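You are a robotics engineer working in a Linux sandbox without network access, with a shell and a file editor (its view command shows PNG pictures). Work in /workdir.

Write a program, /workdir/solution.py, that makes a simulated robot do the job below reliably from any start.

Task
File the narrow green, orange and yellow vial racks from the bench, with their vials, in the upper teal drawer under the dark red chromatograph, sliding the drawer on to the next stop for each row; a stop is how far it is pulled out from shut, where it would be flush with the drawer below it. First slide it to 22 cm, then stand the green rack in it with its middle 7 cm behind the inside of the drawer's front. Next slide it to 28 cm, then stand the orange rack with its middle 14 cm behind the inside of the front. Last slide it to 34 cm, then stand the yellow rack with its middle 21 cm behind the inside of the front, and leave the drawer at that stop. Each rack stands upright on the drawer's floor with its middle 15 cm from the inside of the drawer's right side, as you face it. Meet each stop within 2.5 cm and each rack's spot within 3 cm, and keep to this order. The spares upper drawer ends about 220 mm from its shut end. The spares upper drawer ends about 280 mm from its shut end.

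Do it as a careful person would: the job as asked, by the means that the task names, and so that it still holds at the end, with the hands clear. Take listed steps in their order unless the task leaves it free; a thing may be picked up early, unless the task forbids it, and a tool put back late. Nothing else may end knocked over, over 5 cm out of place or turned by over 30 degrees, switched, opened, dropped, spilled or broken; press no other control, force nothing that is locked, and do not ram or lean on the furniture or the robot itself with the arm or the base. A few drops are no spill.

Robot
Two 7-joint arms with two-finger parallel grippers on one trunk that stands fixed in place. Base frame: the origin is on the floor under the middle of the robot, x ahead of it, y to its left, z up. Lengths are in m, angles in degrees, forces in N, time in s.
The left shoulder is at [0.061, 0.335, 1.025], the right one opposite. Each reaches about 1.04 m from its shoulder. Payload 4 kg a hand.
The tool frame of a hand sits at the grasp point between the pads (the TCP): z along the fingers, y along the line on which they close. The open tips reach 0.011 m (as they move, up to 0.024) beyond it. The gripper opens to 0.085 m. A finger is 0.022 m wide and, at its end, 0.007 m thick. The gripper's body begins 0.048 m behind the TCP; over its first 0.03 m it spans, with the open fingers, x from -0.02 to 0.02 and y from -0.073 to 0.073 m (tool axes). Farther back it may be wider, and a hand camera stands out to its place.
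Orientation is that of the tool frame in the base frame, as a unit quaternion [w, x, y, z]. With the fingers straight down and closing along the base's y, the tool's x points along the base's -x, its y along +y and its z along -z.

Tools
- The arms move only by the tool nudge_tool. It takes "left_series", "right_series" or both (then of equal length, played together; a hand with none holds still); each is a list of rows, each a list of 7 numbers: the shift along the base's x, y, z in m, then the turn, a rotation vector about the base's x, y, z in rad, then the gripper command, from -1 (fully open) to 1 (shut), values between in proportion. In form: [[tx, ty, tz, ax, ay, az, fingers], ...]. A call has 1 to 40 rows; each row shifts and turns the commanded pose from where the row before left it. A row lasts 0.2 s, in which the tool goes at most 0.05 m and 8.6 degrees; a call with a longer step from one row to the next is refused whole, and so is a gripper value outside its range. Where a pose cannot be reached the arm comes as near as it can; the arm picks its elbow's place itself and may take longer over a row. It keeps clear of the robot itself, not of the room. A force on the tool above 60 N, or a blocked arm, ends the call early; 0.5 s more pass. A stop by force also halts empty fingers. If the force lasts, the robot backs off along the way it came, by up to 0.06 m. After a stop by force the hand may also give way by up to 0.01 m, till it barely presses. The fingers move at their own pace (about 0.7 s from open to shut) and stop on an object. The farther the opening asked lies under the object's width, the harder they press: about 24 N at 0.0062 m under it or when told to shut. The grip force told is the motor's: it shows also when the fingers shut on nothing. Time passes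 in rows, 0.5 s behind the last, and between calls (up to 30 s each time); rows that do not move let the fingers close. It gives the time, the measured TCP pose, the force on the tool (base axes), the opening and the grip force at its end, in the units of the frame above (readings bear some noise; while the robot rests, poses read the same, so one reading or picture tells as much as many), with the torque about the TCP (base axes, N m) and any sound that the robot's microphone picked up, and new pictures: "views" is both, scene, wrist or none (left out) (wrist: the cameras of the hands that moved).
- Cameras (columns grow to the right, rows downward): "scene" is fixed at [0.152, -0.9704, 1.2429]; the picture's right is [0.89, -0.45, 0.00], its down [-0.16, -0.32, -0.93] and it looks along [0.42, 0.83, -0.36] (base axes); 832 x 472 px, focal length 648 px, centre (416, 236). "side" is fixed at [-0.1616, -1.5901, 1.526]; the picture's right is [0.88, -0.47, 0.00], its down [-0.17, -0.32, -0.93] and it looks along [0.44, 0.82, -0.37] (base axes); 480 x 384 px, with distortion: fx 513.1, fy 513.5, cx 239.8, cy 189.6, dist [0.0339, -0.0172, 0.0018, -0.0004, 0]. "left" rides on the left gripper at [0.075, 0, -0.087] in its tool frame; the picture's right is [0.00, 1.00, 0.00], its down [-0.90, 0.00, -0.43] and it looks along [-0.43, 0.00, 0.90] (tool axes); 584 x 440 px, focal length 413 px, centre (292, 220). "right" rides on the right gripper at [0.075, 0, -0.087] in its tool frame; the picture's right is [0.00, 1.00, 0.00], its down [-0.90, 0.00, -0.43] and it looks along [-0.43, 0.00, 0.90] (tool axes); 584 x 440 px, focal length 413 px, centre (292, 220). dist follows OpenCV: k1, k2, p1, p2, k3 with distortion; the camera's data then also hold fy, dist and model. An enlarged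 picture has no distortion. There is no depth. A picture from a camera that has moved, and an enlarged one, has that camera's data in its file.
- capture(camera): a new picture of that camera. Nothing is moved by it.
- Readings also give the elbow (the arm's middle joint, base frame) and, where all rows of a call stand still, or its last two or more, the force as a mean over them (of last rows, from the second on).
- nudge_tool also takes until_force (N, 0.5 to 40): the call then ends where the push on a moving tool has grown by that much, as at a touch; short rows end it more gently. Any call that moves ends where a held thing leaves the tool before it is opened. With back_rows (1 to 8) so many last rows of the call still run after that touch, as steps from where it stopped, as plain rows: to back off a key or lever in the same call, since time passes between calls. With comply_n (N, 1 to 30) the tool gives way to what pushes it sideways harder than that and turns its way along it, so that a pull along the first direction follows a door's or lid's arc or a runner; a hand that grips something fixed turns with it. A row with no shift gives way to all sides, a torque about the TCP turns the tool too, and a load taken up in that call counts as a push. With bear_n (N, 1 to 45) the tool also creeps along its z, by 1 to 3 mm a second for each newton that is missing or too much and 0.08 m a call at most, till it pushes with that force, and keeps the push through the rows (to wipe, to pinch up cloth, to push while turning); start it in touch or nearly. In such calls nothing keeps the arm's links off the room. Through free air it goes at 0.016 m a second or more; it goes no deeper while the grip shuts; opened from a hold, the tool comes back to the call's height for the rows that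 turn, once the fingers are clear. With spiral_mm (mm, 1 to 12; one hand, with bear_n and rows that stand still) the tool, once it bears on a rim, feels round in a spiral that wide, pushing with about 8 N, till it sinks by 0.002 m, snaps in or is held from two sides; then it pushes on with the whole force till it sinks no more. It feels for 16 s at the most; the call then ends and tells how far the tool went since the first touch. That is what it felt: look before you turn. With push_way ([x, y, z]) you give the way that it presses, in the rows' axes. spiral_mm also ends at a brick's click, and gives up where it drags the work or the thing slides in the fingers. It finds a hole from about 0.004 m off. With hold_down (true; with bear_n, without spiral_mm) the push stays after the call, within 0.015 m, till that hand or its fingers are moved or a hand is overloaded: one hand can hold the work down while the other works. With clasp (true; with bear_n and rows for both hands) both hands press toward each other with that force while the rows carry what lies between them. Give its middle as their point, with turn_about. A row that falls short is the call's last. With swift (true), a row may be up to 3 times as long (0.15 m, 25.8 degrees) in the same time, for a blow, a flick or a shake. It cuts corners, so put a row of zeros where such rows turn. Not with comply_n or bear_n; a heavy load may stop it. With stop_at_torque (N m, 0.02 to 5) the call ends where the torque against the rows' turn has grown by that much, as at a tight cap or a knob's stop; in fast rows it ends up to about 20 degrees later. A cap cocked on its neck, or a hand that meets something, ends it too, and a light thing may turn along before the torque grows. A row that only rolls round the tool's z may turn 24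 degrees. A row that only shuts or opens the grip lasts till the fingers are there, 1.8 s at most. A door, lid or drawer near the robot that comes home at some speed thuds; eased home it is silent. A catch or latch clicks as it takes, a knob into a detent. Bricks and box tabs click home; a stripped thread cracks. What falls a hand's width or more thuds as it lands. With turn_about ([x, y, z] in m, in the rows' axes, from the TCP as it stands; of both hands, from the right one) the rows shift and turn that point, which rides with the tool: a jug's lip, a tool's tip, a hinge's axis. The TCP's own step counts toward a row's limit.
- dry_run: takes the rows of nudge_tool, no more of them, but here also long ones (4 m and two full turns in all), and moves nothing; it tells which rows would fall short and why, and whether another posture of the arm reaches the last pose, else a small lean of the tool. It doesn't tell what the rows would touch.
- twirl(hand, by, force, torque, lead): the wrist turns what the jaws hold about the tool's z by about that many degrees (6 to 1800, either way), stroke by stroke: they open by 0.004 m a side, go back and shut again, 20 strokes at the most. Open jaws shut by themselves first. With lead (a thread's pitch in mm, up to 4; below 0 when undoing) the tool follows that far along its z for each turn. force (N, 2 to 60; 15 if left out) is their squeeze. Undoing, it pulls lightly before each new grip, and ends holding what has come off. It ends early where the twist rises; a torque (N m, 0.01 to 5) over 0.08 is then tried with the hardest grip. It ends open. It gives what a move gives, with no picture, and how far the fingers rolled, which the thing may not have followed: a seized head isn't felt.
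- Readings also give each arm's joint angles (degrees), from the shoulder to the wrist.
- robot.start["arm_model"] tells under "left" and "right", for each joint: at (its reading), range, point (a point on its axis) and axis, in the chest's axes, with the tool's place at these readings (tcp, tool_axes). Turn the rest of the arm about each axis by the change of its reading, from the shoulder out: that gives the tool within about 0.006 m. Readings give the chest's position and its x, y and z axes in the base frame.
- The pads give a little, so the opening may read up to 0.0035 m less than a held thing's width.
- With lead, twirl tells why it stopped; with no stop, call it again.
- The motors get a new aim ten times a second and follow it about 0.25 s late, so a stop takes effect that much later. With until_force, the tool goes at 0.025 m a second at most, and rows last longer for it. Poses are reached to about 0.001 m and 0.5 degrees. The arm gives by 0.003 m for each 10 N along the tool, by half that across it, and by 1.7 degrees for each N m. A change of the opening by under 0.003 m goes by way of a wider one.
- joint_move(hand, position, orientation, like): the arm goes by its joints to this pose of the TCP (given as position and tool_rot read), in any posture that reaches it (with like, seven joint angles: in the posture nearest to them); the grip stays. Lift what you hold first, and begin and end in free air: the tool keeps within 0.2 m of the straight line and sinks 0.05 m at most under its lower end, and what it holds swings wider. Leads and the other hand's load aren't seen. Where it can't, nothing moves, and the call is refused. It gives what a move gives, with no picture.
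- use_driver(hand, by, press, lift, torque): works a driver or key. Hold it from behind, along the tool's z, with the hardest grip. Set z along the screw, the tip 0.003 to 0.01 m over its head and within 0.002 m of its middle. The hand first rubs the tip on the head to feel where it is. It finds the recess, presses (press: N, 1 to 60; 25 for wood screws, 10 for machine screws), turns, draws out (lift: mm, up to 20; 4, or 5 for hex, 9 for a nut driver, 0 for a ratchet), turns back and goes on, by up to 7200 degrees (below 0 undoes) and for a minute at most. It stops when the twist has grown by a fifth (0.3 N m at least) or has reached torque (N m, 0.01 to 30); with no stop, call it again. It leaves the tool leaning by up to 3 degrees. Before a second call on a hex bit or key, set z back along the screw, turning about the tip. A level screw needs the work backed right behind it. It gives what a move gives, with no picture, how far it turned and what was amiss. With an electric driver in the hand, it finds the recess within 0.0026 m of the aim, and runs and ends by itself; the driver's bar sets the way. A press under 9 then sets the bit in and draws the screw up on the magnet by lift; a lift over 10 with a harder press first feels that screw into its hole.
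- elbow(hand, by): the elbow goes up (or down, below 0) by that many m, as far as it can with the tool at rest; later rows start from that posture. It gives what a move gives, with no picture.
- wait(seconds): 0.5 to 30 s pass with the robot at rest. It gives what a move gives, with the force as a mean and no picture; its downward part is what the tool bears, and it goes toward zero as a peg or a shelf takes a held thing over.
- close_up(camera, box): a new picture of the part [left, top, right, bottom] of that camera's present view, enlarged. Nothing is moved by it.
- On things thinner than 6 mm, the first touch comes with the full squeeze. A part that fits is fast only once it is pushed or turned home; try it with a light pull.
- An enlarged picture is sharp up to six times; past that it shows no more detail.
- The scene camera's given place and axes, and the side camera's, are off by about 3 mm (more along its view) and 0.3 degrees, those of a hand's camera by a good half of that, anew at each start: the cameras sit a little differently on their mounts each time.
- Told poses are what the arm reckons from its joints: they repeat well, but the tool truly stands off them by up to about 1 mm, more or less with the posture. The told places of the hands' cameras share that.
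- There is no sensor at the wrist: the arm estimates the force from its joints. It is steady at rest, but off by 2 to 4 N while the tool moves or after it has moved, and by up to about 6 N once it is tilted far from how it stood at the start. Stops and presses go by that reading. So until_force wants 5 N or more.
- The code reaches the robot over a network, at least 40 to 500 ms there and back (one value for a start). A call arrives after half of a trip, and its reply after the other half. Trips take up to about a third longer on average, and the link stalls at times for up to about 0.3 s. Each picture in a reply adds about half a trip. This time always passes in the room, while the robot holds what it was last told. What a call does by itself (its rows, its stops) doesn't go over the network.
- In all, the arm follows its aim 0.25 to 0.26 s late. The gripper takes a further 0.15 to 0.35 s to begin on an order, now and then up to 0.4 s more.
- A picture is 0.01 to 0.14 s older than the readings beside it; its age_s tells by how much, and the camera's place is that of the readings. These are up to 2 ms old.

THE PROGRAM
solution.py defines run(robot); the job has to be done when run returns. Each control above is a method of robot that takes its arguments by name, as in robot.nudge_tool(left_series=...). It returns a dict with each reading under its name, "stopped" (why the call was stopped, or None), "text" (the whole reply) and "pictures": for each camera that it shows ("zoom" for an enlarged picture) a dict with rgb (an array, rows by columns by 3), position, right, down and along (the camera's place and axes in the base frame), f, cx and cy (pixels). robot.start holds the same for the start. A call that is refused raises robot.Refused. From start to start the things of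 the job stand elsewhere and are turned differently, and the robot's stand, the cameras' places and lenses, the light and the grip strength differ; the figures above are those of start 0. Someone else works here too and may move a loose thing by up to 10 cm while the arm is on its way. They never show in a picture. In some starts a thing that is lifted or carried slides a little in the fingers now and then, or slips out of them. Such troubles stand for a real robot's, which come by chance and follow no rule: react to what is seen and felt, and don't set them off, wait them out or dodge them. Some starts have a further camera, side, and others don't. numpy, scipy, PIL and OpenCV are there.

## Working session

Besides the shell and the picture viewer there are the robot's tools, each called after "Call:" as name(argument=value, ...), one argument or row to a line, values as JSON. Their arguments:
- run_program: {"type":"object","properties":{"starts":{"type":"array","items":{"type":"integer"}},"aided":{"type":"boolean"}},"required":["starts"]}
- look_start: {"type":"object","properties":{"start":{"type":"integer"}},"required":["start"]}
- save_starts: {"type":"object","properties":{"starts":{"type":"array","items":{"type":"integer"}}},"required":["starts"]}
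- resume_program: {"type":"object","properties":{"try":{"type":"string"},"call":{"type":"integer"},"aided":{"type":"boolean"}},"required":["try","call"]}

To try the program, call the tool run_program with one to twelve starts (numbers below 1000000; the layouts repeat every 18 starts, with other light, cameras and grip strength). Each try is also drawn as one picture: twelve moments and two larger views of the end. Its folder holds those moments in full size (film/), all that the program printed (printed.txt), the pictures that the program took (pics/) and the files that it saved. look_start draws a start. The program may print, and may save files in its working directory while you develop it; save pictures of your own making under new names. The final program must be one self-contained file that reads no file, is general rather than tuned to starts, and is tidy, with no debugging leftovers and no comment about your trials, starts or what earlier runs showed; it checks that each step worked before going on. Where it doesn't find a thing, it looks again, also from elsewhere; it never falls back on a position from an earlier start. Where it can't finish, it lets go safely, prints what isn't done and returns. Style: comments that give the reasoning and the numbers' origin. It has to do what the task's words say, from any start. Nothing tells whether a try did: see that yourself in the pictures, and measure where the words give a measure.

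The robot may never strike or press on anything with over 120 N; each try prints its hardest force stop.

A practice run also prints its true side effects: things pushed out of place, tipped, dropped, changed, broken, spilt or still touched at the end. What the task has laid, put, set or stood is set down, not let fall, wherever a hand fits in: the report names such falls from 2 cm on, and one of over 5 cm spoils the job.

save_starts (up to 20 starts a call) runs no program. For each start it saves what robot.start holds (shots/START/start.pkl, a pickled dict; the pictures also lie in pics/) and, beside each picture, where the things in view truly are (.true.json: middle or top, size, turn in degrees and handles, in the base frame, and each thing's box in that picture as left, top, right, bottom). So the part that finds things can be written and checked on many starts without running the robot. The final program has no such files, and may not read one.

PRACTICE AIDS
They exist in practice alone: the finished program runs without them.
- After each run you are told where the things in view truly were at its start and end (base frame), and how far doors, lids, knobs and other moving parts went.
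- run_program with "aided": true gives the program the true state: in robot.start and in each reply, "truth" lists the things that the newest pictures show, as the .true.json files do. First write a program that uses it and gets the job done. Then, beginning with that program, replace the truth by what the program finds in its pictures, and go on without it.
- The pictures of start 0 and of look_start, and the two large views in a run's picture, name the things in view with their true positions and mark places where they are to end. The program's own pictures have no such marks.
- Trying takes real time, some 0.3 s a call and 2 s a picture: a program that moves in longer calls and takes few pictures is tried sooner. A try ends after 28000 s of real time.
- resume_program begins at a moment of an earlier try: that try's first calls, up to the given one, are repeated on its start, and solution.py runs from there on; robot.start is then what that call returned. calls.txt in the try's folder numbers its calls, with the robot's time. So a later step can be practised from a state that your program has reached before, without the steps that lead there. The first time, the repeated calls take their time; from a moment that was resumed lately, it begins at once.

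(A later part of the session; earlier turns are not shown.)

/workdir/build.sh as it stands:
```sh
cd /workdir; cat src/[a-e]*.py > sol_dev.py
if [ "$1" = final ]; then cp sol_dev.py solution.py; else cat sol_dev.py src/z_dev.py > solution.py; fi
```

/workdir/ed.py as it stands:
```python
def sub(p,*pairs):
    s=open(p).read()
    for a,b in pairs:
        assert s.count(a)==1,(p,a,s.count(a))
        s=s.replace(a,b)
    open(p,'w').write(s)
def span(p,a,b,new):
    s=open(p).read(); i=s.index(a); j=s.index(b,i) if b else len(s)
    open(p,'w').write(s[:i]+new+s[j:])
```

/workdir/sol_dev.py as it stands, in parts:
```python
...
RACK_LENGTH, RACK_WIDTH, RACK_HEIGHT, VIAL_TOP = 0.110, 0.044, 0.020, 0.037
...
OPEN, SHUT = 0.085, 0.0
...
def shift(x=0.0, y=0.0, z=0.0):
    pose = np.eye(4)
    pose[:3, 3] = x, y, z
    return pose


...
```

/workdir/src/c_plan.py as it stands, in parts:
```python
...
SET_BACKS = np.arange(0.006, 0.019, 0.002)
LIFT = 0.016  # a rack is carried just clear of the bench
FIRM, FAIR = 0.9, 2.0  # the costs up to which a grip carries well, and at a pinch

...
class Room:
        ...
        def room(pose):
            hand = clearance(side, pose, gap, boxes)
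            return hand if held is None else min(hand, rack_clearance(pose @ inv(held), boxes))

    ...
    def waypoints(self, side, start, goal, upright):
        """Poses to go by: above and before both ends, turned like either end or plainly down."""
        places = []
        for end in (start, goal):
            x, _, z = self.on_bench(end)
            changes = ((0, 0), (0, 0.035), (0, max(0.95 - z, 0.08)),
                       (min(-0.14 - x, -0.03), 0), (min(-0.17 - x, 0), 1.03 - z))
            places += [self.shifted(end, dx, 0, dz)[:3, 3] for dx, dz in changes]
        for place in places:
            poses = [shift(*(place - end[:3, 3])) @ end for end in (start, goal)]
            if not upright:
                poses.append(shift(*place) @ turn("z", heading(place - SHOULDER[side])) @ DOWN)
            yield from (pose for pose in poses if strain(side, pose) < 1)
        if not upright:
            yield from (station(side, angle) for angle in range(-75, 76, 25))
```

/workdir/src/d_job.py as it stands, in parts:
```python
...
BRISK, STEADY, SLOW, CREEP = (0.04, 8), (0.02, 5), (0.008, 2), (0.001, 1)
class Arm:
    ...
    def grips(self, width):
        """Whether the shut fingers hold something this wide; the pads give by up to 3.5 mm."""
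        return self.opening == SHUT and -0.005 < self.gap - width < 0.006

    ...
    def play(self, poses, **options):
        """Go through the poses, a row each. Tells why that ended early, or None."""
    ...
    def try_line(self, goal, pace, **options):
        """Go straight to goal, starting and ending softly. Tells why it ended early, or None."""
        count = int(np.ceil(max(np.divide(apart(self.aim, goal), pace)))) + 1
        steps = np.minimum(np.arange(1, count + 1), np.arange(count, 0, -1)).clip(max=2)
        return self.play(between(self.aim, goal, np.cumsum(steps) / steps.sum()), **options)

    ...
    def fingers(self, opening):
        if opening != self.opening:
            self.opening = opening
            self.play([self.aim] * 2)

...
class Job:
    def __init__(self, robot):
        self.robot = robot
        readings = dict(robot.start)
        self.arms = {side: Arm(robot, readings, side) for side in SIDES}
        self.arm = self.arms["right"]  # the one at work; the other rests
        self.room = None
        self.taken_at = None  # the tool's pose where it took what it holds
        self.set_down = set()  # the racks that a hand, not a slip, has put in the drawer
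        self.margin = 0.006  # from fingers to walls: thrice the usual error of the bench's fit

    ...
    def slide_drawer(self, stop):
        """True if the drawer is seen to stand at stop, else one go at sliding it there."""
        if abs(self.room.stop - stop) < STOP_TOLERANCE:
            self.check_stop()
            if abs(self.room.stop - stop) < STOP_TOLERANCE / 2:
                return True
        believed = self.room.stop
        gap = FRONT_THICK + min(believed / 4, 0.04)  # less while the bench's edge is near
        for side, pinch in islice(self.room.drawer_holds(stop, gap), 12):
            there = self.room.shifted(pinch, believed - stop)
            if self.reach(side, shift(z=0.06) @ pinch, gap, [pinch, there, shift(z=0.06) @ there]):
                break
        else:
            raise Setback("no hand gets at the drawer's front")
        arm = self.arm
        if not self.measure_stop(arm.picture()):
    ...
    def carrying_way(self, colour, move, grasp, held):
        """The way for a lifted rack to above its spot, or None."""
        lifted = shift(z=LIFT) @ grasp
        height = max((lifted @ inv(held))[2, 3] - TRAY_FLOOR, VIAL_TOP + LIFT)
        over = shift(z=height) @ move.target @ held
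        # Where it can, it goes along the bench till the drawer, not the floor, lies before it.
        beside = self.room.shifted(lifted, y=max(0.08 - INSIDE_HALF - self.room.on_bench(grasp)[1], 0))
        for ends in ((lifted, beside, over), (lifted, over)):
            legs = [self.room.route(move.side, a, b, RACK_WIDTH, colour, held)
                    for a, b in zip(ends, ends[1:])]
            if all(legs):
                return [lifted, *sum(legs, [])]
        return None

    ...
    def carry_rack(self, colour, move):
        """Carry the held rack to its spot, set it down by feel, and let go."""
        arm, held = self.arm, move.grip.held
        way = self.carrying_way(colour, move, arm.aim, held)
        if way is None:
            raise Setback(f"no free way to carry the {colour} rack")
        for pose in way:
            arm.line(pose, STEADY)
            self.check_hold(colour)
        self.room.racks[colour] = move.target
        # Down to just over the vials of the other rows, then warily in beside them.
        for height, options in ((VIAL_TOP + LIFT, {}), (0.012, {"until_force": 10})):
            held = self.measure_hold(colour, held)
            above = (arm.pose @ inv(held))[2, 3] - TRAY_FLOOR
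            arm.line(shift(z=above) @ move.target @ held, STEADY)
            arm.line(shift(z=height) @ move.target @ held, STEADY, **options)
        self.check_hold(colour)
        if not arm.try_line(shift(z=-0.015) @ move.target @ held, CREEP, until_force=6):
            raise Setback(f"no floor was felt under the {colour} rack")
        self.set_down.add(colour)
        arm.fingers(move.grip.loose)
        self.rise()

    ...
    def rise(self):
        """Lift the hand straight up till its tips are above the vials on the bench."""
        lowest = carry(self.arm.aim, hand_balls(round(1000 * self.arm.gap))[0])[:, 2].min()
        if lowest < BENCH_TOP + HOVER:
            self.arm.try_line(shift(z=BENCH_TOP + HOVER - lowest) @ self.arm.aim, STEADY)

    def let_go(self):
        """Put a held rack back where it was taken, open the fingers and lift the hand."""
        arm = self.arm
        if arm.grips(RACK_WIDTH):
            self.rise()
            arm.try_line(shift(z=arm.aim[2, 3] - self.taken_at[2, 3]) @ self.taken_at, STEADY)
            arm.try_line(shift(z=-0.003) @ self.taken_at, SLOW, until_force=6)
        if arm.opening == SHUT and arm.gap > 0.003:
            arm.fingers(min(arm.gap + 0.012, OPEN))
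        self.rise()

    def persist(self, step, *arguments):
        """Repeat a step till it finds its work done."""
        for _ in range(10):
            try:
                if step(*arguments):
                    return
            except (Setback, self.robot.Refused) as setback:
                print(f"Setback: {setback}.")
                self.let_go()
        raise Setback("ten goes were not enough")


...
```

Call:
run_program(
  starts=[44,48,49,50,51,52,53,56,57,62],
  aided=true,
)

```text
start 44: the program ran to its end; ended at 398 s after 194 calls; force stops 0; side effects: none; picture: runs/011_start44/film.png
truly, at the start (base frame, m): spares upper drawer middle [0.91, 0.089, 0.734], slid to 0.08 (shut 0.0, open 0.36); vial rack middle [0.872, -0.043, 0.885], turned 0.0 degrees; spares upper drawer top [0.98, 0.089, 0.708], turned -90.0 degrees; vial rack middle [0.88, -0.19, 0.885], turned -90.0 degrees; vial rack middle [0.88, -0.33, 0.885], turned -90.0 degrees; flame chromatograph flame key middle [0.827, 0.091, 1.187], slid to -0.0 (shut 0.0, open 0.002); flame chromatograph start key middle [0.827, 0.091, 1.217], slid to -0.0 (shut 0.0, open 0.002); flame chromatograph cool key middle [0.827, 0.047, 1.187], slid to -0.0 (shut 0.0, open 0.002); flame chromatograph stop key middle [0.827, 0.047, 1.217], slid to -0.0 (shut 0.0, open 0.002); flame chromatograph power switch middle [0.825, 0.069, 0.944], turned to 20.0 degrees (shut 0.0, open 20.0)
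truly, at the end (base frame, m): spares upper drawer middle [0.649, 0.089, 0.734], slid to 0.3408 (shut 0.0, open 0.36); vial rack middle [0.562, -0.101, 0.718], turned 90.0 degrees; spares upper drawer top [0.719, 0.089, 0.708], turned -90.0 degrees; vial rack middle [0.633, -0.102, 0.718], turned -91.0 degrees; vial rack middle [0.701, -0.102, 0.718], turned 90.0 degrees
truly, parts that move: spares upper drawer slides from 0 (shut) to 360 (open) mm: 80 at the start, 80 to 340.8 on the way, 340.8 at the end; flame chromatograph flame key slides from 0 (shut) to 2 (open) mm: -0 at the start, -0 to -0 on the way, -0 at the end; flame chromatograph start key slides from 0 (shut) to 2 (open) mm: -0 at the start, -0 to -0 on the way, -0 at the end; flame chromatograph cool key slides from 0 (shut) to 2 (open) mm: -0 at the start, -0 to -0 on the way, -0 at the end; flame chromatograph stop key slides from 0 (shut) to 2 (open) mm: -0 at the start, -0 to -0 on the way, -0 at the end; flame chromatograph power switch turns from 0 (shut) to 20 (open) degrees: 20 at the start, 20 to 20 on the way, 20 at the end; flame chromatograph oven door turns from 0 (shut) to 105 (open) degrees: 0 at the start, 0 to 0 on the way, 0 at the end; spares lower drawer slides from 0 (shut) to 360 (open) mm: 0 at the start, 0 to 0 on the way, 0 at the end
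The drawer stands 8.3 cm out.
cpu 11

start 48: the program ran to its end; ended at 389 s after 302 calls; force stops 0; side effects: rack tipped; vial tipped; vial tipped; vial tipped; vial tipped; vial tipped; picture: runs/011_start48/film.png
truly, at the start (base frame, m): spares upper drawer middle [0.81, 0.289, 0.734], slid to 0.08 (shut 0.0, open 0.36); vial rack middle [0.778, 0.12, 0.885], turned 0.0 degrees; spares upper drawer top [0.88, 0.289, 0.708], turned -90.0 degrees; vial rack middle [0.78, 0.01, 0.885], turned -90.0 degrees; vial rack middle [0.78, -0.13, 0.885], turned -90.0 degrees; flame chromatograph oven door middle [0.747, 0.542, 1.106], turned to 0.0 degrees (shut 0.0, open 105.0); flame chromatograph power switch middle [0.725, 0.269, 0.944], turned to 20.0 degrees (shut 0.0, open 20.0); autosampler vial middle [0.769, -0.086, 0.896], turned 180.0 degrees; autosampler vial middle [0.769, -0.034, 0.896], turned 180.0 degrees; autosampler vial middle [0.769, -0.012, 0.896], turned 180.0 degrees; autosampler vial middle [0.791, -0.086, 0.896], turned 180.0 degrees; autosampler vial middle [0.791, -0.13, 0.896], turned 180.0 degrees; autosampler vial middle [0.791, 0.01, 0.896], turned 180.0 degrees; autosampler vial middle [0.756, 0.109, 0.896], turned -90.0 degrees; autosampler vial middle [0.791, -0.152, 0.896], turned 180.0 degrees; flame chromatograph flame key middle [0.727, 0.291, 1.187], slid to -0.0 (shut 0.0, open 0.002)
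truly, at the end (base frame, m): spares upper drawer middle [0.551, 0.289, 0.734], slid to 0.3392 (shut 0.0, open 0.36); vial rack middle [0.467, 0.094, 0.718], turned 90.0 degrees; spares upper drawer top [0.621, 0.289, 0.708], turned -90.0 degrees; vial rack middle [0.538, 0.095, 0.718], turned 90.0 degrees; vial rack middle [0.687, 0.091, 0.73], turned 82.0 degrees; flame chromatograph oven door middle [0.747, 0.542, 1.106], turned to 0.0 degrees (shut 0.0, open 105.0)
truly, parts that move: spares upper drawer slides from 0 (shut) to 360 (open) mm: 80 at the start, 80 to 339.2 on the way, 339.2 at the end; flame chromatograph oven door turns from 0 (shut) to 105 (open) degrees: 0 at the start, 0 to 0 on the way, 0 at the end; flame chromatograph power switch turns from 0 (shut) to 20 (open) degrees: 20 at the start, 20 to 20 on the way, 20 at the end; flame chromatograph flame key slides from 0 (shut) to 2 (open) mm: -0 at the start, -0 to -0 on the way, -0 at the end; flame chromatograph start key slides from 0 (shut) to 2 (open) mm: -0 at the start, -0 to -0 on the way, -0 at the end; flame chromatograph cool key slides from 0 (shut) to 2 (open) mm: -0 at the start, -0 to -0 on the way, -0 at the end; flame chromatograph stop key slides from 0 (shut) to 2 (open) mm: -0 at the start, -0 to -0 on the way, -0 at the end; documents upper drawer key turns from 0 (shut) to 90 (open) degrees: -0 at the start, -0 to -0 on the way, -0 at the end
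The drawer stands 8.2 cm out.
Setback: the left hand did not get through: stopped in row 9 (left hand): the held thing left the tool; the commanded pose is now the measured one.
Setback: the right hand did not get through: stopped in row 8 (right hand): the held thing left the tool; the commanded pose is now the measured one.
Setback: the yellow rack was not seen standing anywhere.
Setback: the yellow rack was not seen standing anywhere.
Setback: the yellow rack was not seen standing anywhere.
Setback: the yellow rack was not seen standing anywhere.
Setback: the yellow rack was not seen standing anywhere.
Setback: the yellow rack was not seen standing anywhere.
Setback: the yellow rack was not seen standing anywhere.
Setback: the yellow rack was not seen standing anywhere.
Setback: the yellow rack was not seen standing anywhere.
Stopped: ten goes were not enough. Not done: file the yellow rack; check it all once more; take the hands clear.
cpu 14

start 49: the program ran to its end; ended at 282 s after 157 calls; force stops 0; side effects: none; picture: runs/011_start49/film.png
truly, at the start (base frame, m): spares upper drawer middle [0.76, -0.061, 0.734], slid to 0.08 (shut 0.0, open 0.36); vial rack middle [0.7, -0.202, 0.885], turned 0.0 degrees; spares upper drawer top [0.83, -0.061, 0.708], turned -90.0 degrees; vial rack middle [0.73, -0.34, 0.885], turned -90.0 degrees; vial rack middle [0.73, -0.48, 0.885], turned -90.0 degrees; autosampler vial middle [0.719, -0.436, 0.896], turned 180.0 degrees; autosampler vial middle [0.719, -0.384, 0.896], turned 180.0 degrees; autosampler vial middle [0.719, -0.524, 0.896], turned 180.0 degrees; autosampler vial middle [0.741, -0.436, 0.896], turned 180.0 degrees; autosampler vial middle [0.741, -0.48, 0.896],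 turned 180.0 degrees; autosampler vial middle [0.741, -0.502, 0.896], turned 180.0 degrees; flame chromatograph power switch middle [0.675, -0.081, 0.944], turned to 20.0 degrees (shut 0.0, open 20.0); autosampler vial middle [0.678, -0.213, 0.896], turned -90.0 degrees; autosampler vial middle [0.7, -0.213, 0.896], turned -90.0 degrees; autosampler vial middle [0.744, -0.191, 0.896], turned -90.0 degrees; flame chromatograph oven door middle [0.697, 0.192, 1.106], turned to 0.0 degrees (shut 0.0, open 105.0)
truly, at the end (base frame, m): spares upper drawer middle [0.501, -0.061, 0.734], slid to 0.3391 (shut 0.0, open 0.36); vial rack middle [0.418, -0.254, 0.718], turned 90.0 degrees; spares upper drawer top [0.571, -0.061, 0.708], turned -90.0 degrees; vial rack middle [0.488, -0.26, 0.718], turned -90.0 degrees; vial rack middle [0.559, -0.26, 0.718], turned -90.0 degrees
truly, parts that move: spares upper drawer slides from 0 (shut) to 360 (open) mm: 80 at the start, 80 to 339.1 on the way, 339.1 at the end; flame chromatograph power switch turns from 0 (shut) to 20 (open) degrees: 20 at the start, 20 to 20 on the way, 20 at the end; flame chromatograph oven door turns from 0 (shut) to 105 (open) degrees: 0 at the start, 0 to 0 on the way, 0 at the end; flame chromatograph flame key slides from 0 (shut) to 2 (open) mm: -0 at the start, -0 to -0 on the way, -0 at the end; flame chromatograph cool key slides from 0 (shut) to 2 (open) mm: -0 at the start, -0 to -0 on the way, -0 at the end; flame chromatograph start key slides from 0 (shut) to 2 (open) mm: -0 at the start, -0 to -0 on the way, -0 at the end; flame chromatograph stop key slides from 0 (shut) to 2 (open) mm: -0 at the start, -0 to -0 on the way, -0 at the end
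The drawer stands 8.0 cm out.
cpu 9

start 50: the program ran to its end; ended at 261 s after 161 calls; force stops 0; side effects: none; picture: runs/011_start50/film.png
truly, at the start (base frame, m): spares upper drawer middle [0.81, 0.089, 0.734], slid to 0.08 (shut 0.0, open 0.36); vial rack middle [0.781, -0.033, 0.885], turned 0.0 degrees; vial rack middle [0.78, -0.19, 0.885], turned -90.0 degrees; vial rack middle [0.78, -0.33, 0.885], turned -90.0 degrees; autosampler vial middle [0.769, -0.286, 0.896], turned -180.0 degrees; autosampler vial middle [0.769, -0.234, 0.896], turned -180.0 degrees; autosampler vial middle [0.769, -0.212, 0.896], turned -180.0 degrees; autosampler vial middle [0.769, -0.374, 0.896], turned -180.0 degrees; autosampler vial middle [0.791, -0.286, 0.896], turned -180.0 degrees; autosampler vial middle [0.791, -0.33, 0.896], turned -180.0 degrees; autosampler vial middle [0.791, -0.352, 0.896], turned -180.0 degrees; autosampler vial middle [0.791, -0.19, 0.896], turned -180.0 degrees; flame chromatograph oven door middle [0.747, 0.343, 1.106], turned to 0.0 degrees (shut 0.0, open 105.0); autosampler vial middle [0.759, -0.044, 0.896], turned -90.0 degrees; autosampler vial middle [0.781, -0.044, 0.896], turned -90.0 degrees; autosampler vial middle [0.825, -0.022, 0.896], turned -90.0 degrees
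truly, at the end (base frame, m): spares upper drawer middle [0.548, 0.089, 0.734], slid to 0.342 (shut 0.0, open 0.36); vial rack middle [0.466, -0.104, 0.718], turned 89.0 degrees; spares upper drawer top [0.618, 0.089, 0.708], turned -90.0 degrees; vial rack middle [0.534, -0.102, 0.718], turned -90.0 degrees; vial rack middle [0.604, -0.1, 0.718], turned -88.0 degrees
truly, parts that move: spares upper drawer slides from 0 (shut) to 360 (open) mm: 80 at the start, 79.7 to 342 on the way, 342 at the end; flame chromatograph oven door turns from 0 (shut) to 105 (open) degrees: 0 at the start, 0 to 0 on the way, 0 at the end; flame chromatograph flame key slides from 0 (shut) to 2 (open) mm: -0 at the start, -0 to -0 on the way, -0 at the end; flame chromatograph cool key slides from 0 (shut) to 2 (open) mm: -0 at the start, -0 to -0 on the way, -0 at the end; flame chromatograph start key slides from 0 (shut) to 2 (open) mm: -0 at the start, -0 to -0 on the way, -0 at the end; flame chromatograph stop key slides from 0 (shut) to 2 (open) mm: -0 at the start, -0 to -0 on the way, -0 at the end; flame chromatograph power switch turns from 0 (shut) to 20 (open) degrees: 20 at the start, 20 to 20 on the way, 20 at the end; documents upper drawer key turns from 0 (shut) to 90 (open) degrees: -0 at the start, -0 to -0 on the way, -0 at the end
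The drawer stands 7.8 cm out.
cpu 12

start 51: the program ran to its end; ended at 312 s after 193 calls; force stops 0; side effects: none; picture: runs/011_start51/film.png
truly, at the start (base frame, m): spares upper drawer middle [0.91, 0.189, 0.734], slid to 0.08 (shut 0.0, open 0.36); vial rack middle [0.873, 0.047, 0.885], turned 0.0 degrees; spares upper drawer top [0.98, 0.189, 0.708], turned -90.0 degrees; vial rack middle [0.88, -0.09, 0.885], turned -90.0 degrees; vial rack middle [0.88, -0.23, 0.885], turned -90.0 degrees; flame chromatograph flame key middle [0.827, 0.191, 1.187], slid to -0.0 (shut 0.0, open 0.002); flame chromatograph start key middle [0.827, 0.191, 1.217], slid to -0.0 (shut 0.0, open 0.002); flame chromatograph cool key middle [0.827, 0.147, 1.187], slid to -0.0 (shut 0.0, open 0.002); flame chromatograph stop key middle [0.827, 0.147, 1.217], slid to -0.0 (shut 0.0, open 0.002)
truly, at the end (base frame, m): spares upper drawer middle [0.649, 0.189, 0.734], slid to 0.3408 (shut 0.0, open 0.36); vial rack middle [0.561, -0.011, 0.718], turned -90.0 degrees; spares upper drawer top [0.719, 0.189, 0.708], turned -90.0 degrees; vial rack middle [0.631, -0.004, 0.718], turned 90.0 degrees; vial rack middle [0.704, -0.003, 0.718], turned -90.0 degrees
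truly, parts that move: spares upper drawer slides from 0 (shut) to 360 (open) mm: 80 at the start, 80 to 340.8 on the way, 340.8 at the end; flame chromatograph flame key slides from 0 (shut) to 2 (open) mm: -0 at the start, -0 to -0 on the way, -0 at the end; flame chromatograph start key slides from 0 (shut) to 2 (open) mm: -0 at the start, -0 to -0 on the way, -0 at the end; flame chromatograph cool key slides from 0 (shut) to 2 (open) mm: -0 at the start, -0 to -0 on the way, -0 at the end; flame chromatograph stop key slides from 0 (shut) to 2 (open) mm: -0 at the start, -0 to -0 on the way, -0 at the end; flame chromatograph oven door turns from 0 (shut) to 105 (open) degrees: 0 at the start, 0 to 0 on the way, 0 at the end; flame chromatograph power switch turns from 0 (shut) to 20 (open) degrees: 20 at the start, 20 to 20 on the way, 20 at the end; documents upper drawer key turns from 0 (shut) to 90 (open) degrees: -0 at the start, -0 to -0 on the way, -0 at the end
The drawer stands 8.1 cm out.
cpu 12

start 52: the program ran to its end; ended at 254 s after 157 calls; force stops 0; side effects: none; picture: runs/011_start52/film.png
truly, at the start (base frame, m): spares upper drawer middle [0.76, -0.061, 0.734], slid to 0.08 (shut 0.0, open 0.36); vial rack middle [0.726, -0.176, 0.885], turned 0.0 degrees; vial rack middle [0.73, -0.34, 0.885], turned -90.0 degrees; vial rack middle [0.73, -0.48, 0.885], turned -90.0 degrees; autosampler vial middle [0.719, -0.524, 0.896], turned -180.0 degrees; autosampler vial middle [0.719, -0.436, 0.896], turned -180.0 degrees; autosampler vial middle [0.741, -0.502, 0.896], turned -180.0 degrees; autosampler vial middle [0.741, -0.48, 0.896], turned -180.0 degrees; autosampler vial middle [0.741, -0.436, 0.896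], turned -180.0 degrees; autosampler vial middle [0.719, -0.384, 0.896], turned -180.0 degrees; flame chromatograph power switch middle [0.675, -0.081, 0.944], turned to 20.0 degrees (shut 0.0, open 20.0); flame chromatograph oven door middle [0.697, 0.193, 1.106], turned to 0.0 degrees (shut 0.0, open 105.0); flame chromatograph flame key middle [0.677, -0.059, 1.187], slid to -0.0 (shut 0.0, open 0.002); autosampler vial middle [0.704, -0.187, 0.896], turned -90.0 degrees; autosampler vial middle [0.726, -0.187, 0.896], turned -90.0 degrees; flame chromatograph cool key middle [0.677, -0.103, 1.187], slid to -0.0 (shut 0.0, open 0.002)
truly, at the end (base frame, m): spares upper drawer middle [0.501, -0.061, 0.734], slid to 0.3388 (shut 0.0, open 0.36); vial rack middle [0.419, -0.258, 0.718], turned 90.0 degrees; spares upper drawer top [0.571, -0.061, 0.708], turned -90.0 degrees; vial rack middle [0.486, -0.256, 0.718], turned -90.0 degrees; vial rack middle [0.556, -0.256, 0.718], turned -90.0 degrees
truly, parts that move: spares upper drawer slides from 0 (shut) to 360 (open) mm: 80 at the start, 80 to 338.8 on the way, 338.8 at the end; flame chromatograph power switch turns from 0 (shut) to 20 (open) degrees: 20 at the start, 20 to 20 on the way, 20 at the end; flame chromatograph oven door turns from 0 (shut) to 105 (open) degrees: 0 at the start, 0 to 0 on the way, 0 at the end; flame chromatograph flame key slides from 0 (shut) to 2 (open) mm: -0 at the start, -0 to -0 on the way, -0 at the end; flame chromatograph cool key slides from 0 (shut) to 2 (open) mm: -0 at the start, -0 to -0 on the way, -0 at the end; flame chromatograph start key slides from 0 (shut) to 2 (open) mm: -0 at the start, -0 to -0 on the way, -0 at the end; flame chromatograph stop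 key slides from 0 (shut) to 2 (open) mm: -0 at the start, -0 to -0 on the way, -0 at the end; spares lower drawer slides from 0 (shut) to 360 (open) mm: 0 at the start, 0 to 0 on the way, 0 at the end
The drawer stands 8.2 cm out.
cpu 10

start 53: the program ran to its end; ended at 336 s after 171 calls; force stops 0; side effects: none; picture: runs/011_start53/film.png
truly, at the start (base frame, m): spares upper drawer middle [0.848, -0.227, 0.734], slid to 0.08 (shut 0.0, open 0.36); vial rack middle [0.719, -0.292, 0.885], turned -45.0 degrees; vial rack middle [0.629, -0.403, 0.885], turned -135.0 degrees; vial rack middle [0.53, -0.502, 0.885], turned -135.0 degrees; autosampler vial middle [0.491, -0.525, 0.896], turned 135.0 degrees; autosampler vial middle [0.523, -0.525, 0.896], turned 135.0 degrees; autosampler vial middle [0.538, -0.51, 0.896], turned 135.0 degrees; autosampler vial middle [0.554, -0.463, 0.896], turned 135.0 degrees; autosampler vial middle [0.569, -0.479, 0.896], turned 135.0 degrees; autosampler vial middle [0.59, -0.426, 0.896], turned 135.0 degrees; autosampler vial middle [0.606, -0.411, 0.896], turned 135.0 degrees; autosampler vial middle [0.637, -0.411, 0.896], turned 135.0 degrees; mouse mat middle [0.528, -0.762, 0.876], turned -135.0 degrees; autosampler vial middle [0.696, -0.284, 0.896], turned -135.0 degrees; autosampler vial middle [0.711, -0.3, 0.896], turned -135.0 degrees; autosampler vial middle [0.774, -0.41, 0.897], turned -135.0 degrees
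truly, at the end (base frame, m): spares upper drawer middle [0.666, -0.045, 0.734], slid to 0.3376 (shut 0.0, open 0.36); vial rack middle [0.47, -0.119, 0.718], turned 45.0 degrees; spares upper drawer top [0.715, -0.094, 0.708], turned -135.0 degrees; vial rack middle [0.519, -0.169, 0.718], turned -135.0 degrees; vial rack middle [0.57, -0.219, 0.718], turned -135.0 degrees; mouse mat middle [0.528, -0.762, 0.876], turned -135.0 degrees; documents upper drawer key middle [0.212, -0.7, 0.806], turned to -0.0 degrees (shut 0.0, open 90.0); computer mouse middle [0.516, -0.813, 0.897], turned -110.0 degrees; documents upper drawer middle [0.34, -0.817, 0.734], slid to 0.022 (shut 0.0, open 0.36)
truly, parts that move: spares upper drawer slides from 0 (shut) to 360 (open) mm: 80 at the start, 80 to 337.6 on the way, 337.6 at the end; flame chromatograph cool key slides from 0 (shut) to 2 (open) mm: -0 at the start, -0 to -0 on the way, -0 at the end; flame chromatograph stop key slides from 0 (shut) to 2 (open) mm: -0 at the start, -0 to -0 on the way, -0 at the end; flame chromatograph flame key slides from 0 (shut) to 2 (open) mm: -0 at the start, -0 to -0 on the way, -0 at the end; flame chromatograph start key slides from 0 (shut) to 2 (open) mm: -0 at the start, -0 to -0 on the way, -0 at the end; documents upper drawer key turns from 0 (shut) to 90 (open) degrees: -0 at the start, -0 to -0 on the way, -0 at the end; documents upper drawer slides from 0 (shut) to 360 (open) mm: 22 at the start, 22 to 22 on the way, 22 at the end; flame chromatograph power switch turns from 0 (shut) to 20 (open) degrees: 20 at the start, 20 to 20 on the way, 20 at the end
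The drawer stands 8.1 cm out.
cpu 9

start 56: the program ran to its end; ended at 345 s after 182 calls; force stops 0; side effects: none; picture: runs/011_start56/film.png
truly, at the start (base frame, m): spares upper drawer middle [0.86, 0.339, 0.734], slid to 0.08 (shut 0.0, open 0.36); vial rack middle [0.806, 0.226, 0.885], turned 0.0 degrees; vial rack middle [0.83, 0.06, 0.885], turned -90.0 degrees; vial rack middle [0.83, -0.08, 0.885], turned -90.0 degrees; flame chromatograph cool key middle [0.777, 0.297, 1.187], slid to -0.0 (shut 0.0, open 0.002); flame chromatograph flame key middle [0.777, 0.341, 1.187], slid to -0.0 (shut 0.0, open 0.002); flame chromatograph stop key middle [0.777, 0.297, 1.217], slid to -0.0 (shut 0.0, open 0.002); flame chromatograph start key middle [0.777, 0.341, 1.217], slid to -0.0 (shut 0.0, open 0.002); flame chromatograph power switch middle [0.775, 0.319, 0.944], turned to 20.0 degrees (shut 0.0, open 20.0); autosampler vial middle [0.784, 0.216, 0.896], turned -90.0 degrees; autosampler vial middle [0.819, -0.124, 0.896], turned 180.0 degrees; autosampler vial middle [0.819, -0.036, 0.896], turned 180.0 degrees; autosampler vial middle [0.806, 0.216, 0.896], turned -90.0 degrees; autosampler vial middle [0.819, 0.016, 0.896], turned 180.0 degrees; autosampler vial middle [0.819, 0.038, 0.896], turned 180.0 degrees; autosampler vial middle [0.841, -0.08, 0.896], turned 180.0 degrees
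truly, at the end (base frame, m): spares upper drawer middle [0.601, 0.339, 0.734], slid to 0.3394 (shut 0.0, open 0.36); vial rack middle [0.515, 0.15, 0.718], turned 90.0 degrees; spares upper drawer top [0.671, 0.339, 0.708], turned -90.0 degrees; vial rack middle [0.58, 0.152, 0.718], turned 90.0 degrees; vial rack middle [0.655, 0.147, 0.718], turned -90.0 degrees
truly, parts that move: spares upper drawer slides from 0 (shut) to 360 (open) mm: 80 at the start, 80 to 339.4 on the way, 339.4 at the end; flame chromatograph cool key slides from 0 (shut) to 2 (open) mm: -0 at the start, -0 to -0 on the way, -0 at the end; flame chromatograph flame key slides from 0 (shut) to 2 (open) mm: -0 at the start, -0 to -0 on the way, -0 at the end; flame chromatograph stop key slides from 0 (shut) to 2 (open) mm: -0 at the start, -0 to -0 on the way, -0 at the end; flame chromatograph start key slides from 0 (shut) to 2 (open) mm: -0 at the start, -0 to -0 on the way, -0 at the end; flame chromatograph power switch turns from 0 (shut) to 20 (open) degrees: 20 at the start, 20 to 20 on the way, 20 at the end; flame chromatograph oven door turns from 0 (shut) to 105 (open) degrees: 0 at the start, 0 to 0 on the way, 0 at the end; documents upper drawer key turns from 0 (shut) to 90 (open) degrees: -0 at the start, -0 to -0 on the way, -0 at the end
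The drawer stands 7.9 cm out.
cpu 12

start 57: the program ran to its end; ended at 293 s after 166 calls; force stops 0; side effects: none; picture: runs/011_start57/film.png
truly, at the start (base frame, m): spares upper drawer middle [0.81, 0.289, 0.734], slid to 0.08 (shut 0.0, open 0.36); vial rack middle [0.775, 0.162, 0.885], turned 0.0 degrees; spares upper drawer top [0.88, 0.289, 0.708], turned -90.0 degrees; vial rack middle [0.78, 0.01, 0.885], turned -90.0 degrees; vial rack middle [0.78, -0.13, 0.885], turned -90.0 degrees; flame chromatograph power switch middle [0.725, 0.269, 0.944], turned to 20.0 degrees (shut 0.0, open 20.0); flame chromatograph oven door middle [0.747, 0.542, 1.106], turned to 0.0 degrees (shut 0.0, open 105.0); autosampler vial middle [0.769, -0.012, 0.896], turned 180.0 degrees; autosampler vial middle [0.769, -0.034, 0.896], turned 180.0 degrees; autosampler vial middle [0.769, -0.086, 0.896], turned 180.0 degrees; flame chromatograph flame key middle [0.727, 0.291, 1.187], slid to -0.0 (shut 0.0, open 0.002); autosampler vial middle [0.791, 0.01, 0.896], turned 180.0 degrees; autosampler vial middle [0.753, 0.151, 0.896], turned -90.0 degrees; autosampler vial middle [0.791, -0.086, 0.896], turned 180.0 degrees; flame chromatograph cool key middle [0.727, 0.247, 1.187], slid to -0.0 (shut 0.0, open 0.002); autosampler vial middle [0.769, -0.174, 0.896], turned 180.0 degrees
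truly, at the end (base frame, m): spares upper drawer middle [0.551, 0.289, 0.734], slid to 0.3388 (shut 0.0, open 0.36); vial rack middle [0.466, 0.098, 0.718], turned 90.0 degrees; spares upper drawer top [0.621, 0.289, 0.708], turned -90.0 degrees; vial rack middle [0.536, 0.095, 0.718], turned 89.0 degrees; vial rack middle [0.607, 0.097, 0.718], turned -90.0 degrees; flame chromatograph oven door middle [0.747, 0.542, 1.106], turned to 0.0 degrees (shut 0.0, open 105.0)
truly, parts that move: spares upper drawer slides from 0 (shut) to 360 (open) mm: 80 at the start, 80 to 338.8 on the way, 338.8 at the end; flame chromatograph power switch turns from 0 (shut) to 20 (open) degrees: 20 at the start, 20 to 20 on the way, 20 at the end; flame chromatograph oven door turns from 0 (shut) to 105 (open) degrees: 0 at the start, 0 to 0 on the way, 0 at the end; flame chromatograph flame key slides from 0 (shut) to 2 (open) mm: -0 at the start, -0 to -0 on the way, -0 at the end; flame chromatograph cool key slides from 0 (shut) to 2 (open) mm: -0 at the start, -0 to -0 on the way, -0 at the end; flame chromatograph start key slides from 0 (shut) to 2 (open) mm: -0 at the start, -0 to -0 on the way, -0 at the end; flame chromatograph stop key slides from 0 (shut) to 2 (open) mm: -0 at the start, -0 to -0 on the way, -0 at the end; documents upper drawer key turns from 0 (shut) to 90 (open) degrees: -0 at the start, -0 to -0 on the way, -0 at the end
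The drawer stands 8.3 cm out.
cpu 10

start 62: the program ran to its end; ended at 408 s after 195 calls; force stops 0; side effects: none; picture: runs/011_start62/film.png
truly, at the start (base frame, m): spares upper drawer middle [0.91, 0.089, 0.734], slid to 0.08 (shut 0.0, open 0.36); vial rack middle [0.872, -0.043, 0.885], turned 0.0 degrees; spares upper drawer top [0.98, 0.089, 0.708], turned -90.0 degrees; vial rack middle [0.88, -0.19, 0.885], turned -90.0 degrees; vial rack middle [0.88, -0.33, 0.885], turned -90.0 degrees; flame chromatograph flame key middle [0.827, 0.091, 1.187], slid to -0.0 (shut 0.0, open 0.002); flame chromatograph start key middle [0.827, 0.091, 1.217], slid to -0.0 (shut 0.0, open 0.002); flame chromatograph cool key middle [0.827, 0.047, 1.187], slid to -0.0 (shut 0.0, open 0.002); flame chromatograph stop key middle [0.827, 0.047, 1.217], slid to -0.0 (shut 0.0, open 0.002)
truly, at the end (base frame, m): spares upper drawer middle [0.647, 0.089, 0.734], slid to 0.3428 (shut 0.0, open 0.36); vial rack middle [0.566, -0.104, 0.718], turned 90.0 degrees; spares upper drawer top [0.717, 0.089, 0.708], turned -90.0 degrees; vial rack middle [0.637, -0.104, 0.718], turned -90.0 degrees; vial rack middle [0.709, -0.106, 0.718], turned 90.0 degrees
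truly, parts that move: spares upper drawer slides from 0 (shut) to 360 (open) mm: 80 at the start, 80 to 342.8 on the way, 342.8 at the end; flame chromatograph flame key slides from 0 (shut) to 2 (open) mm: -0 at the start, -0 to -0 on the way, -0 at the end; flame chromatograph start key slides from 0 (shut) to 2 (open) mm: -0 at the start, -0 to -0 on the way, -0 at the end; flame chromatograph cool key slides from 0 (shut) to 2 (open) mm: -0 at the start, -0 to -0 on the way, -0 at the end; flame chromatograph stop key slides from 0 (shut) to 2 (open) mm: -0 at the start, -0 to -0 on the way, -0 at the end; flame chromatograph oven door turns from 0 (shut) to 105 (open) degrees: 0 at the start, 0 to 0 on the way, 0 at the end; flame chromatograph power switch turns from 0 (shut) to 20 (open) degrees: 20 at the start, 20 to 20 on the way, 20 at the end
The drawer stands 8.1 cm out.
cpu 12
```

```bash
cd /workdir && grep -B5 -A4 "Setback: the .* hand did" runs/011_start48/log.txt | grep -v "fit blue" | cut -c1-175; grep "0.73\]" runs/011_start48/log.txt | head -1 | cut -c1-200; ls runs/011_start48/film
```

```text
43 79.3 l 7 [0.7588, 0.1197, 0.9049] [33, 54, 29, 53, -13, 58, -13] 0.0605 [-0.1, 0.5, 1.9] 
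44 81.5 l 2 [0.7581, 0.119, 0.9048] [33, 54, 29, 53, -13, 58, -13] 0.0452 [-0.3, 0.2, 1.1] 
45 82.6 l 2 [0.7587, 0.1195, 0.9213] [33, 54, 29, 52, -13, 61, -13] 0.0452 [-0.2, 1.8, -2.0] 
46 83.5 l 1 [0.7587, 0.1195, 0.9206] [33, 54, 29, 52, -13, 61, -13] 0.0452 [0.0, 1.1, -2.0] 
47 85.8 l 19 [0.6963, 0.1048, 0.9208] [43, 56, 41, 52, -14, 71, -47] 0.0016 [0.8, 1.0, 0.9] stopped in row 9 (left hand): the held thing left the tool; the commanded pose is n
Setback: the left hand did not get through: stopped in row 9 (left hand): the held thing left the tool; the commanded pose is now the measured one.
48 87.0 l 3 [0.6966, 0.1055, 0.9447] [43, 54, 41, 50, -14, 74, -47] 0.0 [1.1, 0.4, -1.2] 
50 89.3 l 7 [0.6434, -0.0106, 1.1357] [66, 31, 44, 70, 1, 50, -34] 0.0852 [0.2, 1.0, 0.1] 
51 PIC left [0.2201, ([0.755, 0.127, 0.885], 3.0, 0), ([0.78, 0.01, 0.885], -90.0, 0), ([0.78, -0.13, 0.885], -90.0, 0)]
   fit green [-0.0029 -0.0015 -0.2096 -0.0822] [0.0003 0.0003 0.2701 0.1136] 1.0 [0.7542 0.1282 0.8855]
--
131 224.6 r 2 [0.7727, -0.1606, 0.947] [-10, 67, -54, 32, 21, 78, 55] 0.074 [0.6, -0.6, 0.9] 
132 227.4 r 8 [0.7786, -0.138, 0.9053] [-8, 70, -53, 34, 21, 73, 55] 0.074 [0.7, -1.0, 1.4] 
133 229.5 r 2 [0.7793, -0.1373, 0.9075] [-8, 69, -52, 34, 21, 73, 55] 0.0445 [0.0, -0.5, 2.5] 
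134 230.7 r 2 [0.7778, -0.1369, 0.9199] [-8, 69, -52, 33, 21, 75, 54] 0.0445 [-0.3, -0.5, -0.2] 
135 233.0 r 16 [0.7089, -0.0452, 0.922] [-5, 64, -55, 48, 22, 67, 51] 0.0116 [1.8, -0.8, 1.6] stopped in row 8 (right hand): the held thing left the tool; the commanded pose i
Setback: the right hand did not get through: stopped in row 8 (right hand): the held thing left the tool; the commanded pose is now the measured one.
136 234.5 r 2 [0.7101, -0.047, 0.9222] [-5, 64, -55, 48, 22, 67, 51] 0.0244 [0.4, -0.2, 0.2] 
137 235.7 r 3 [0.71, -0.0472, 0.945] [-5, 63, -55, 46, 22, 70, 50] 0.0244 [0.1, 0.8, -1.6]  heard: thud, thud, thud, thud
139 238.8 r 11 [0.6453, -0.0135, 1.1351] [43, 25, 5, 72, 30, 52, -52] 0.0852 [1.1, -1.3, -1.8] 
140 PIC right [0.3392, ([0.467, 0.094, 0.718], 90.0, 0), ([0.538, 0.095, 0.718], 90.0, 0), ([0.687, 0.091, 0.73], 82.0, 90), ([0.9, 0.14, 0.885], -93.0, 0)]
140 PIC right [0.3392, ([0.467, 0.094, 0.718], 90.0, 0), ([0.538, 0.095, 0.718], 90.0, 0), ([0.687, 0.091, 0.73], 82.0, 90), ([0.9, 0.14, 0.885], -93.0, 0)]
00_0s.png
01_18s.png
02_38s.png
03_68s.png
04_92s.png
05_112s.png
06_144s.png
07_177s.png
08_223s.png
09_277s.png
10_328s.png
11_389s.png
```

View /workdir/runs/011_start48/film.png

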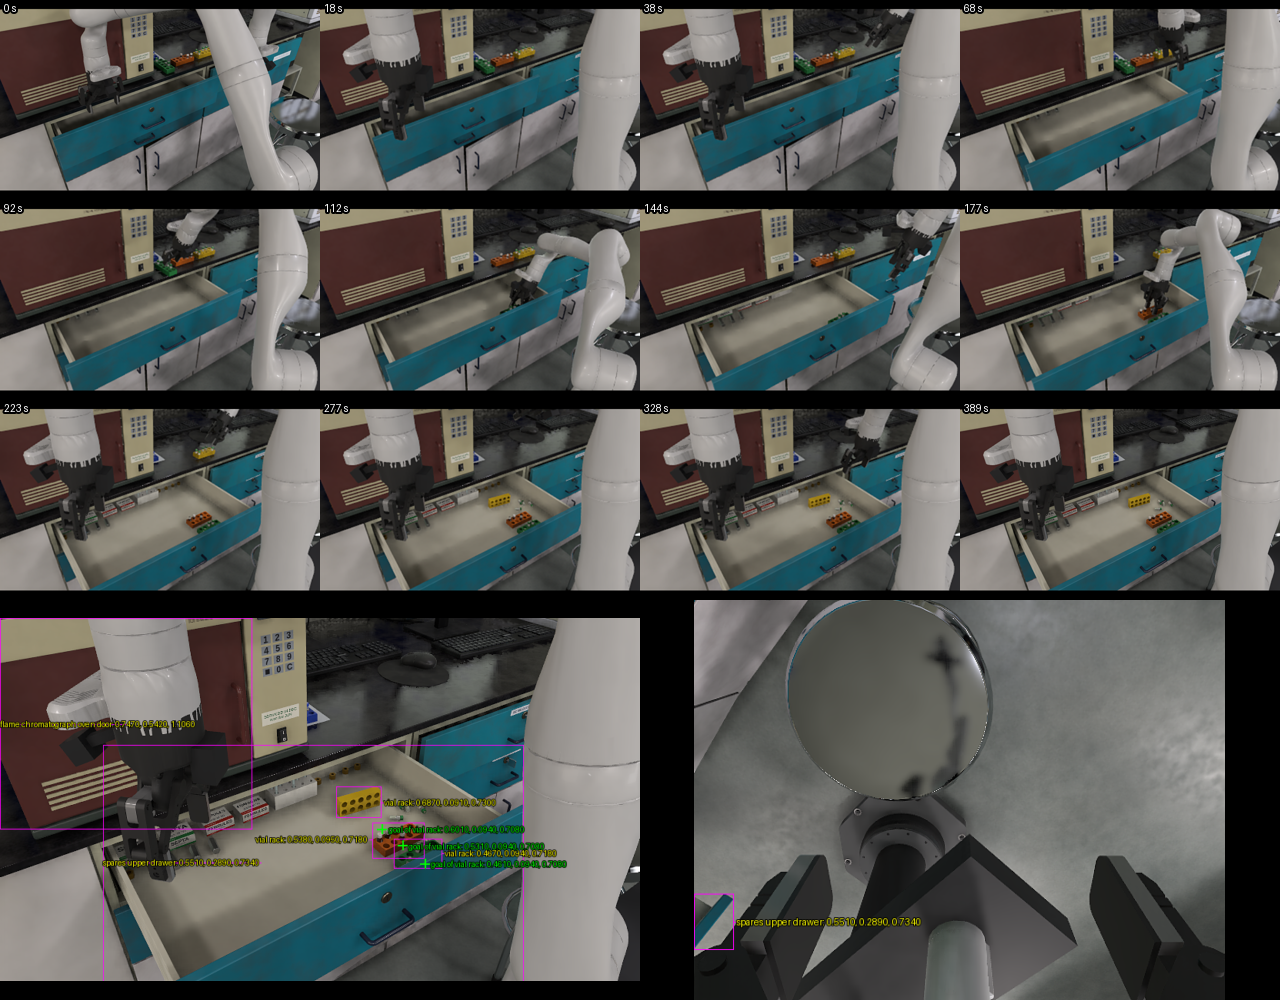

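```bash
cd /workdir && export OPENBLAS_NUM_THREADS=1 && python3 - <<'E'
from ed import *
sub('src/c_plan.py',('''LIFT = 0.016  # a rack is carried just clear of the bench
''','''# A rack is carried low, yet so that the fingers, should they lose it, shut above its vials
# and don't drag it off the bench.
LIFT = 0.040
'''))
sub('src/d_job.py',('''TRAY_FLOOR, VIAL_TOP + LIFT)''','''TRAY_FLOOR, OVER_VIALS)'''),
('''((VIAL_TOP + LIFT, {}),''','''((OVER_VIALS, {}),'''),
('''# the tool's pose where it took what it holds''','''# the tool's pose where it took the rack in hand'''),
('''        believed = self.room.stop
''','''        believed, self.taken_at = self.room.stop, None
'''))
sub('src/c_plan.py',('''FIRM, FAIR =''','''OVER_VIALS = VIAL_TOP + 0.016  # at this height a rack passes over the others
FIRM, FAIR ='''),
('''changes = ((0, 0), (0, 0.035),''','''changes = ((0, 0), (0, 0.015), (0, 0.035),'''))
span('src/d_job.py','    def let_go(self):','    def persist','''    def let_go(self):
        """Set down what the fingers hold, open them and lift the hand."""
        arm = self.arm
        if arm.opening == SHUT:
            arm.play([arm.aim] * 2)  # fingers that have lost their hold come to rest
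        if arm.opening == SHUT and arm.gap > 0.003:
            if self.taken_at is not None:
                if arm.grips(RACK_WIDTH):
                    self.rise()
                    arm.try_line(shift(z=arm.aim[2, 3] - self.taken_at[2, 3]) @ self.taken_at, STEADY)
                # A rack goes back where it was taken; a vial caught in a slip, down into its hole.
                drop = max(arm.aim[2, 3] - self.taken_at[2, 3] + 0.003, LIFT)
                arm.try_line(shift(z=-drop) @ arm.aim, CREEP, until_force=6)
            arm.fingers(min(arm.gap + 0.012, OPEN))
        self.rise()

''')
E
sh build.sh; (timeout 560 python3 t_sim.py n 0 36 > /tmp/a.txt 2>&1 & timeout 560 python3 t_sim.py m 102 140 > /tmp/b.txt 2>&1; wait); cat /tmp/a.txt /tmp/b.txt | cut -c1-300
```

```text
36 of 36
38 of 38
```

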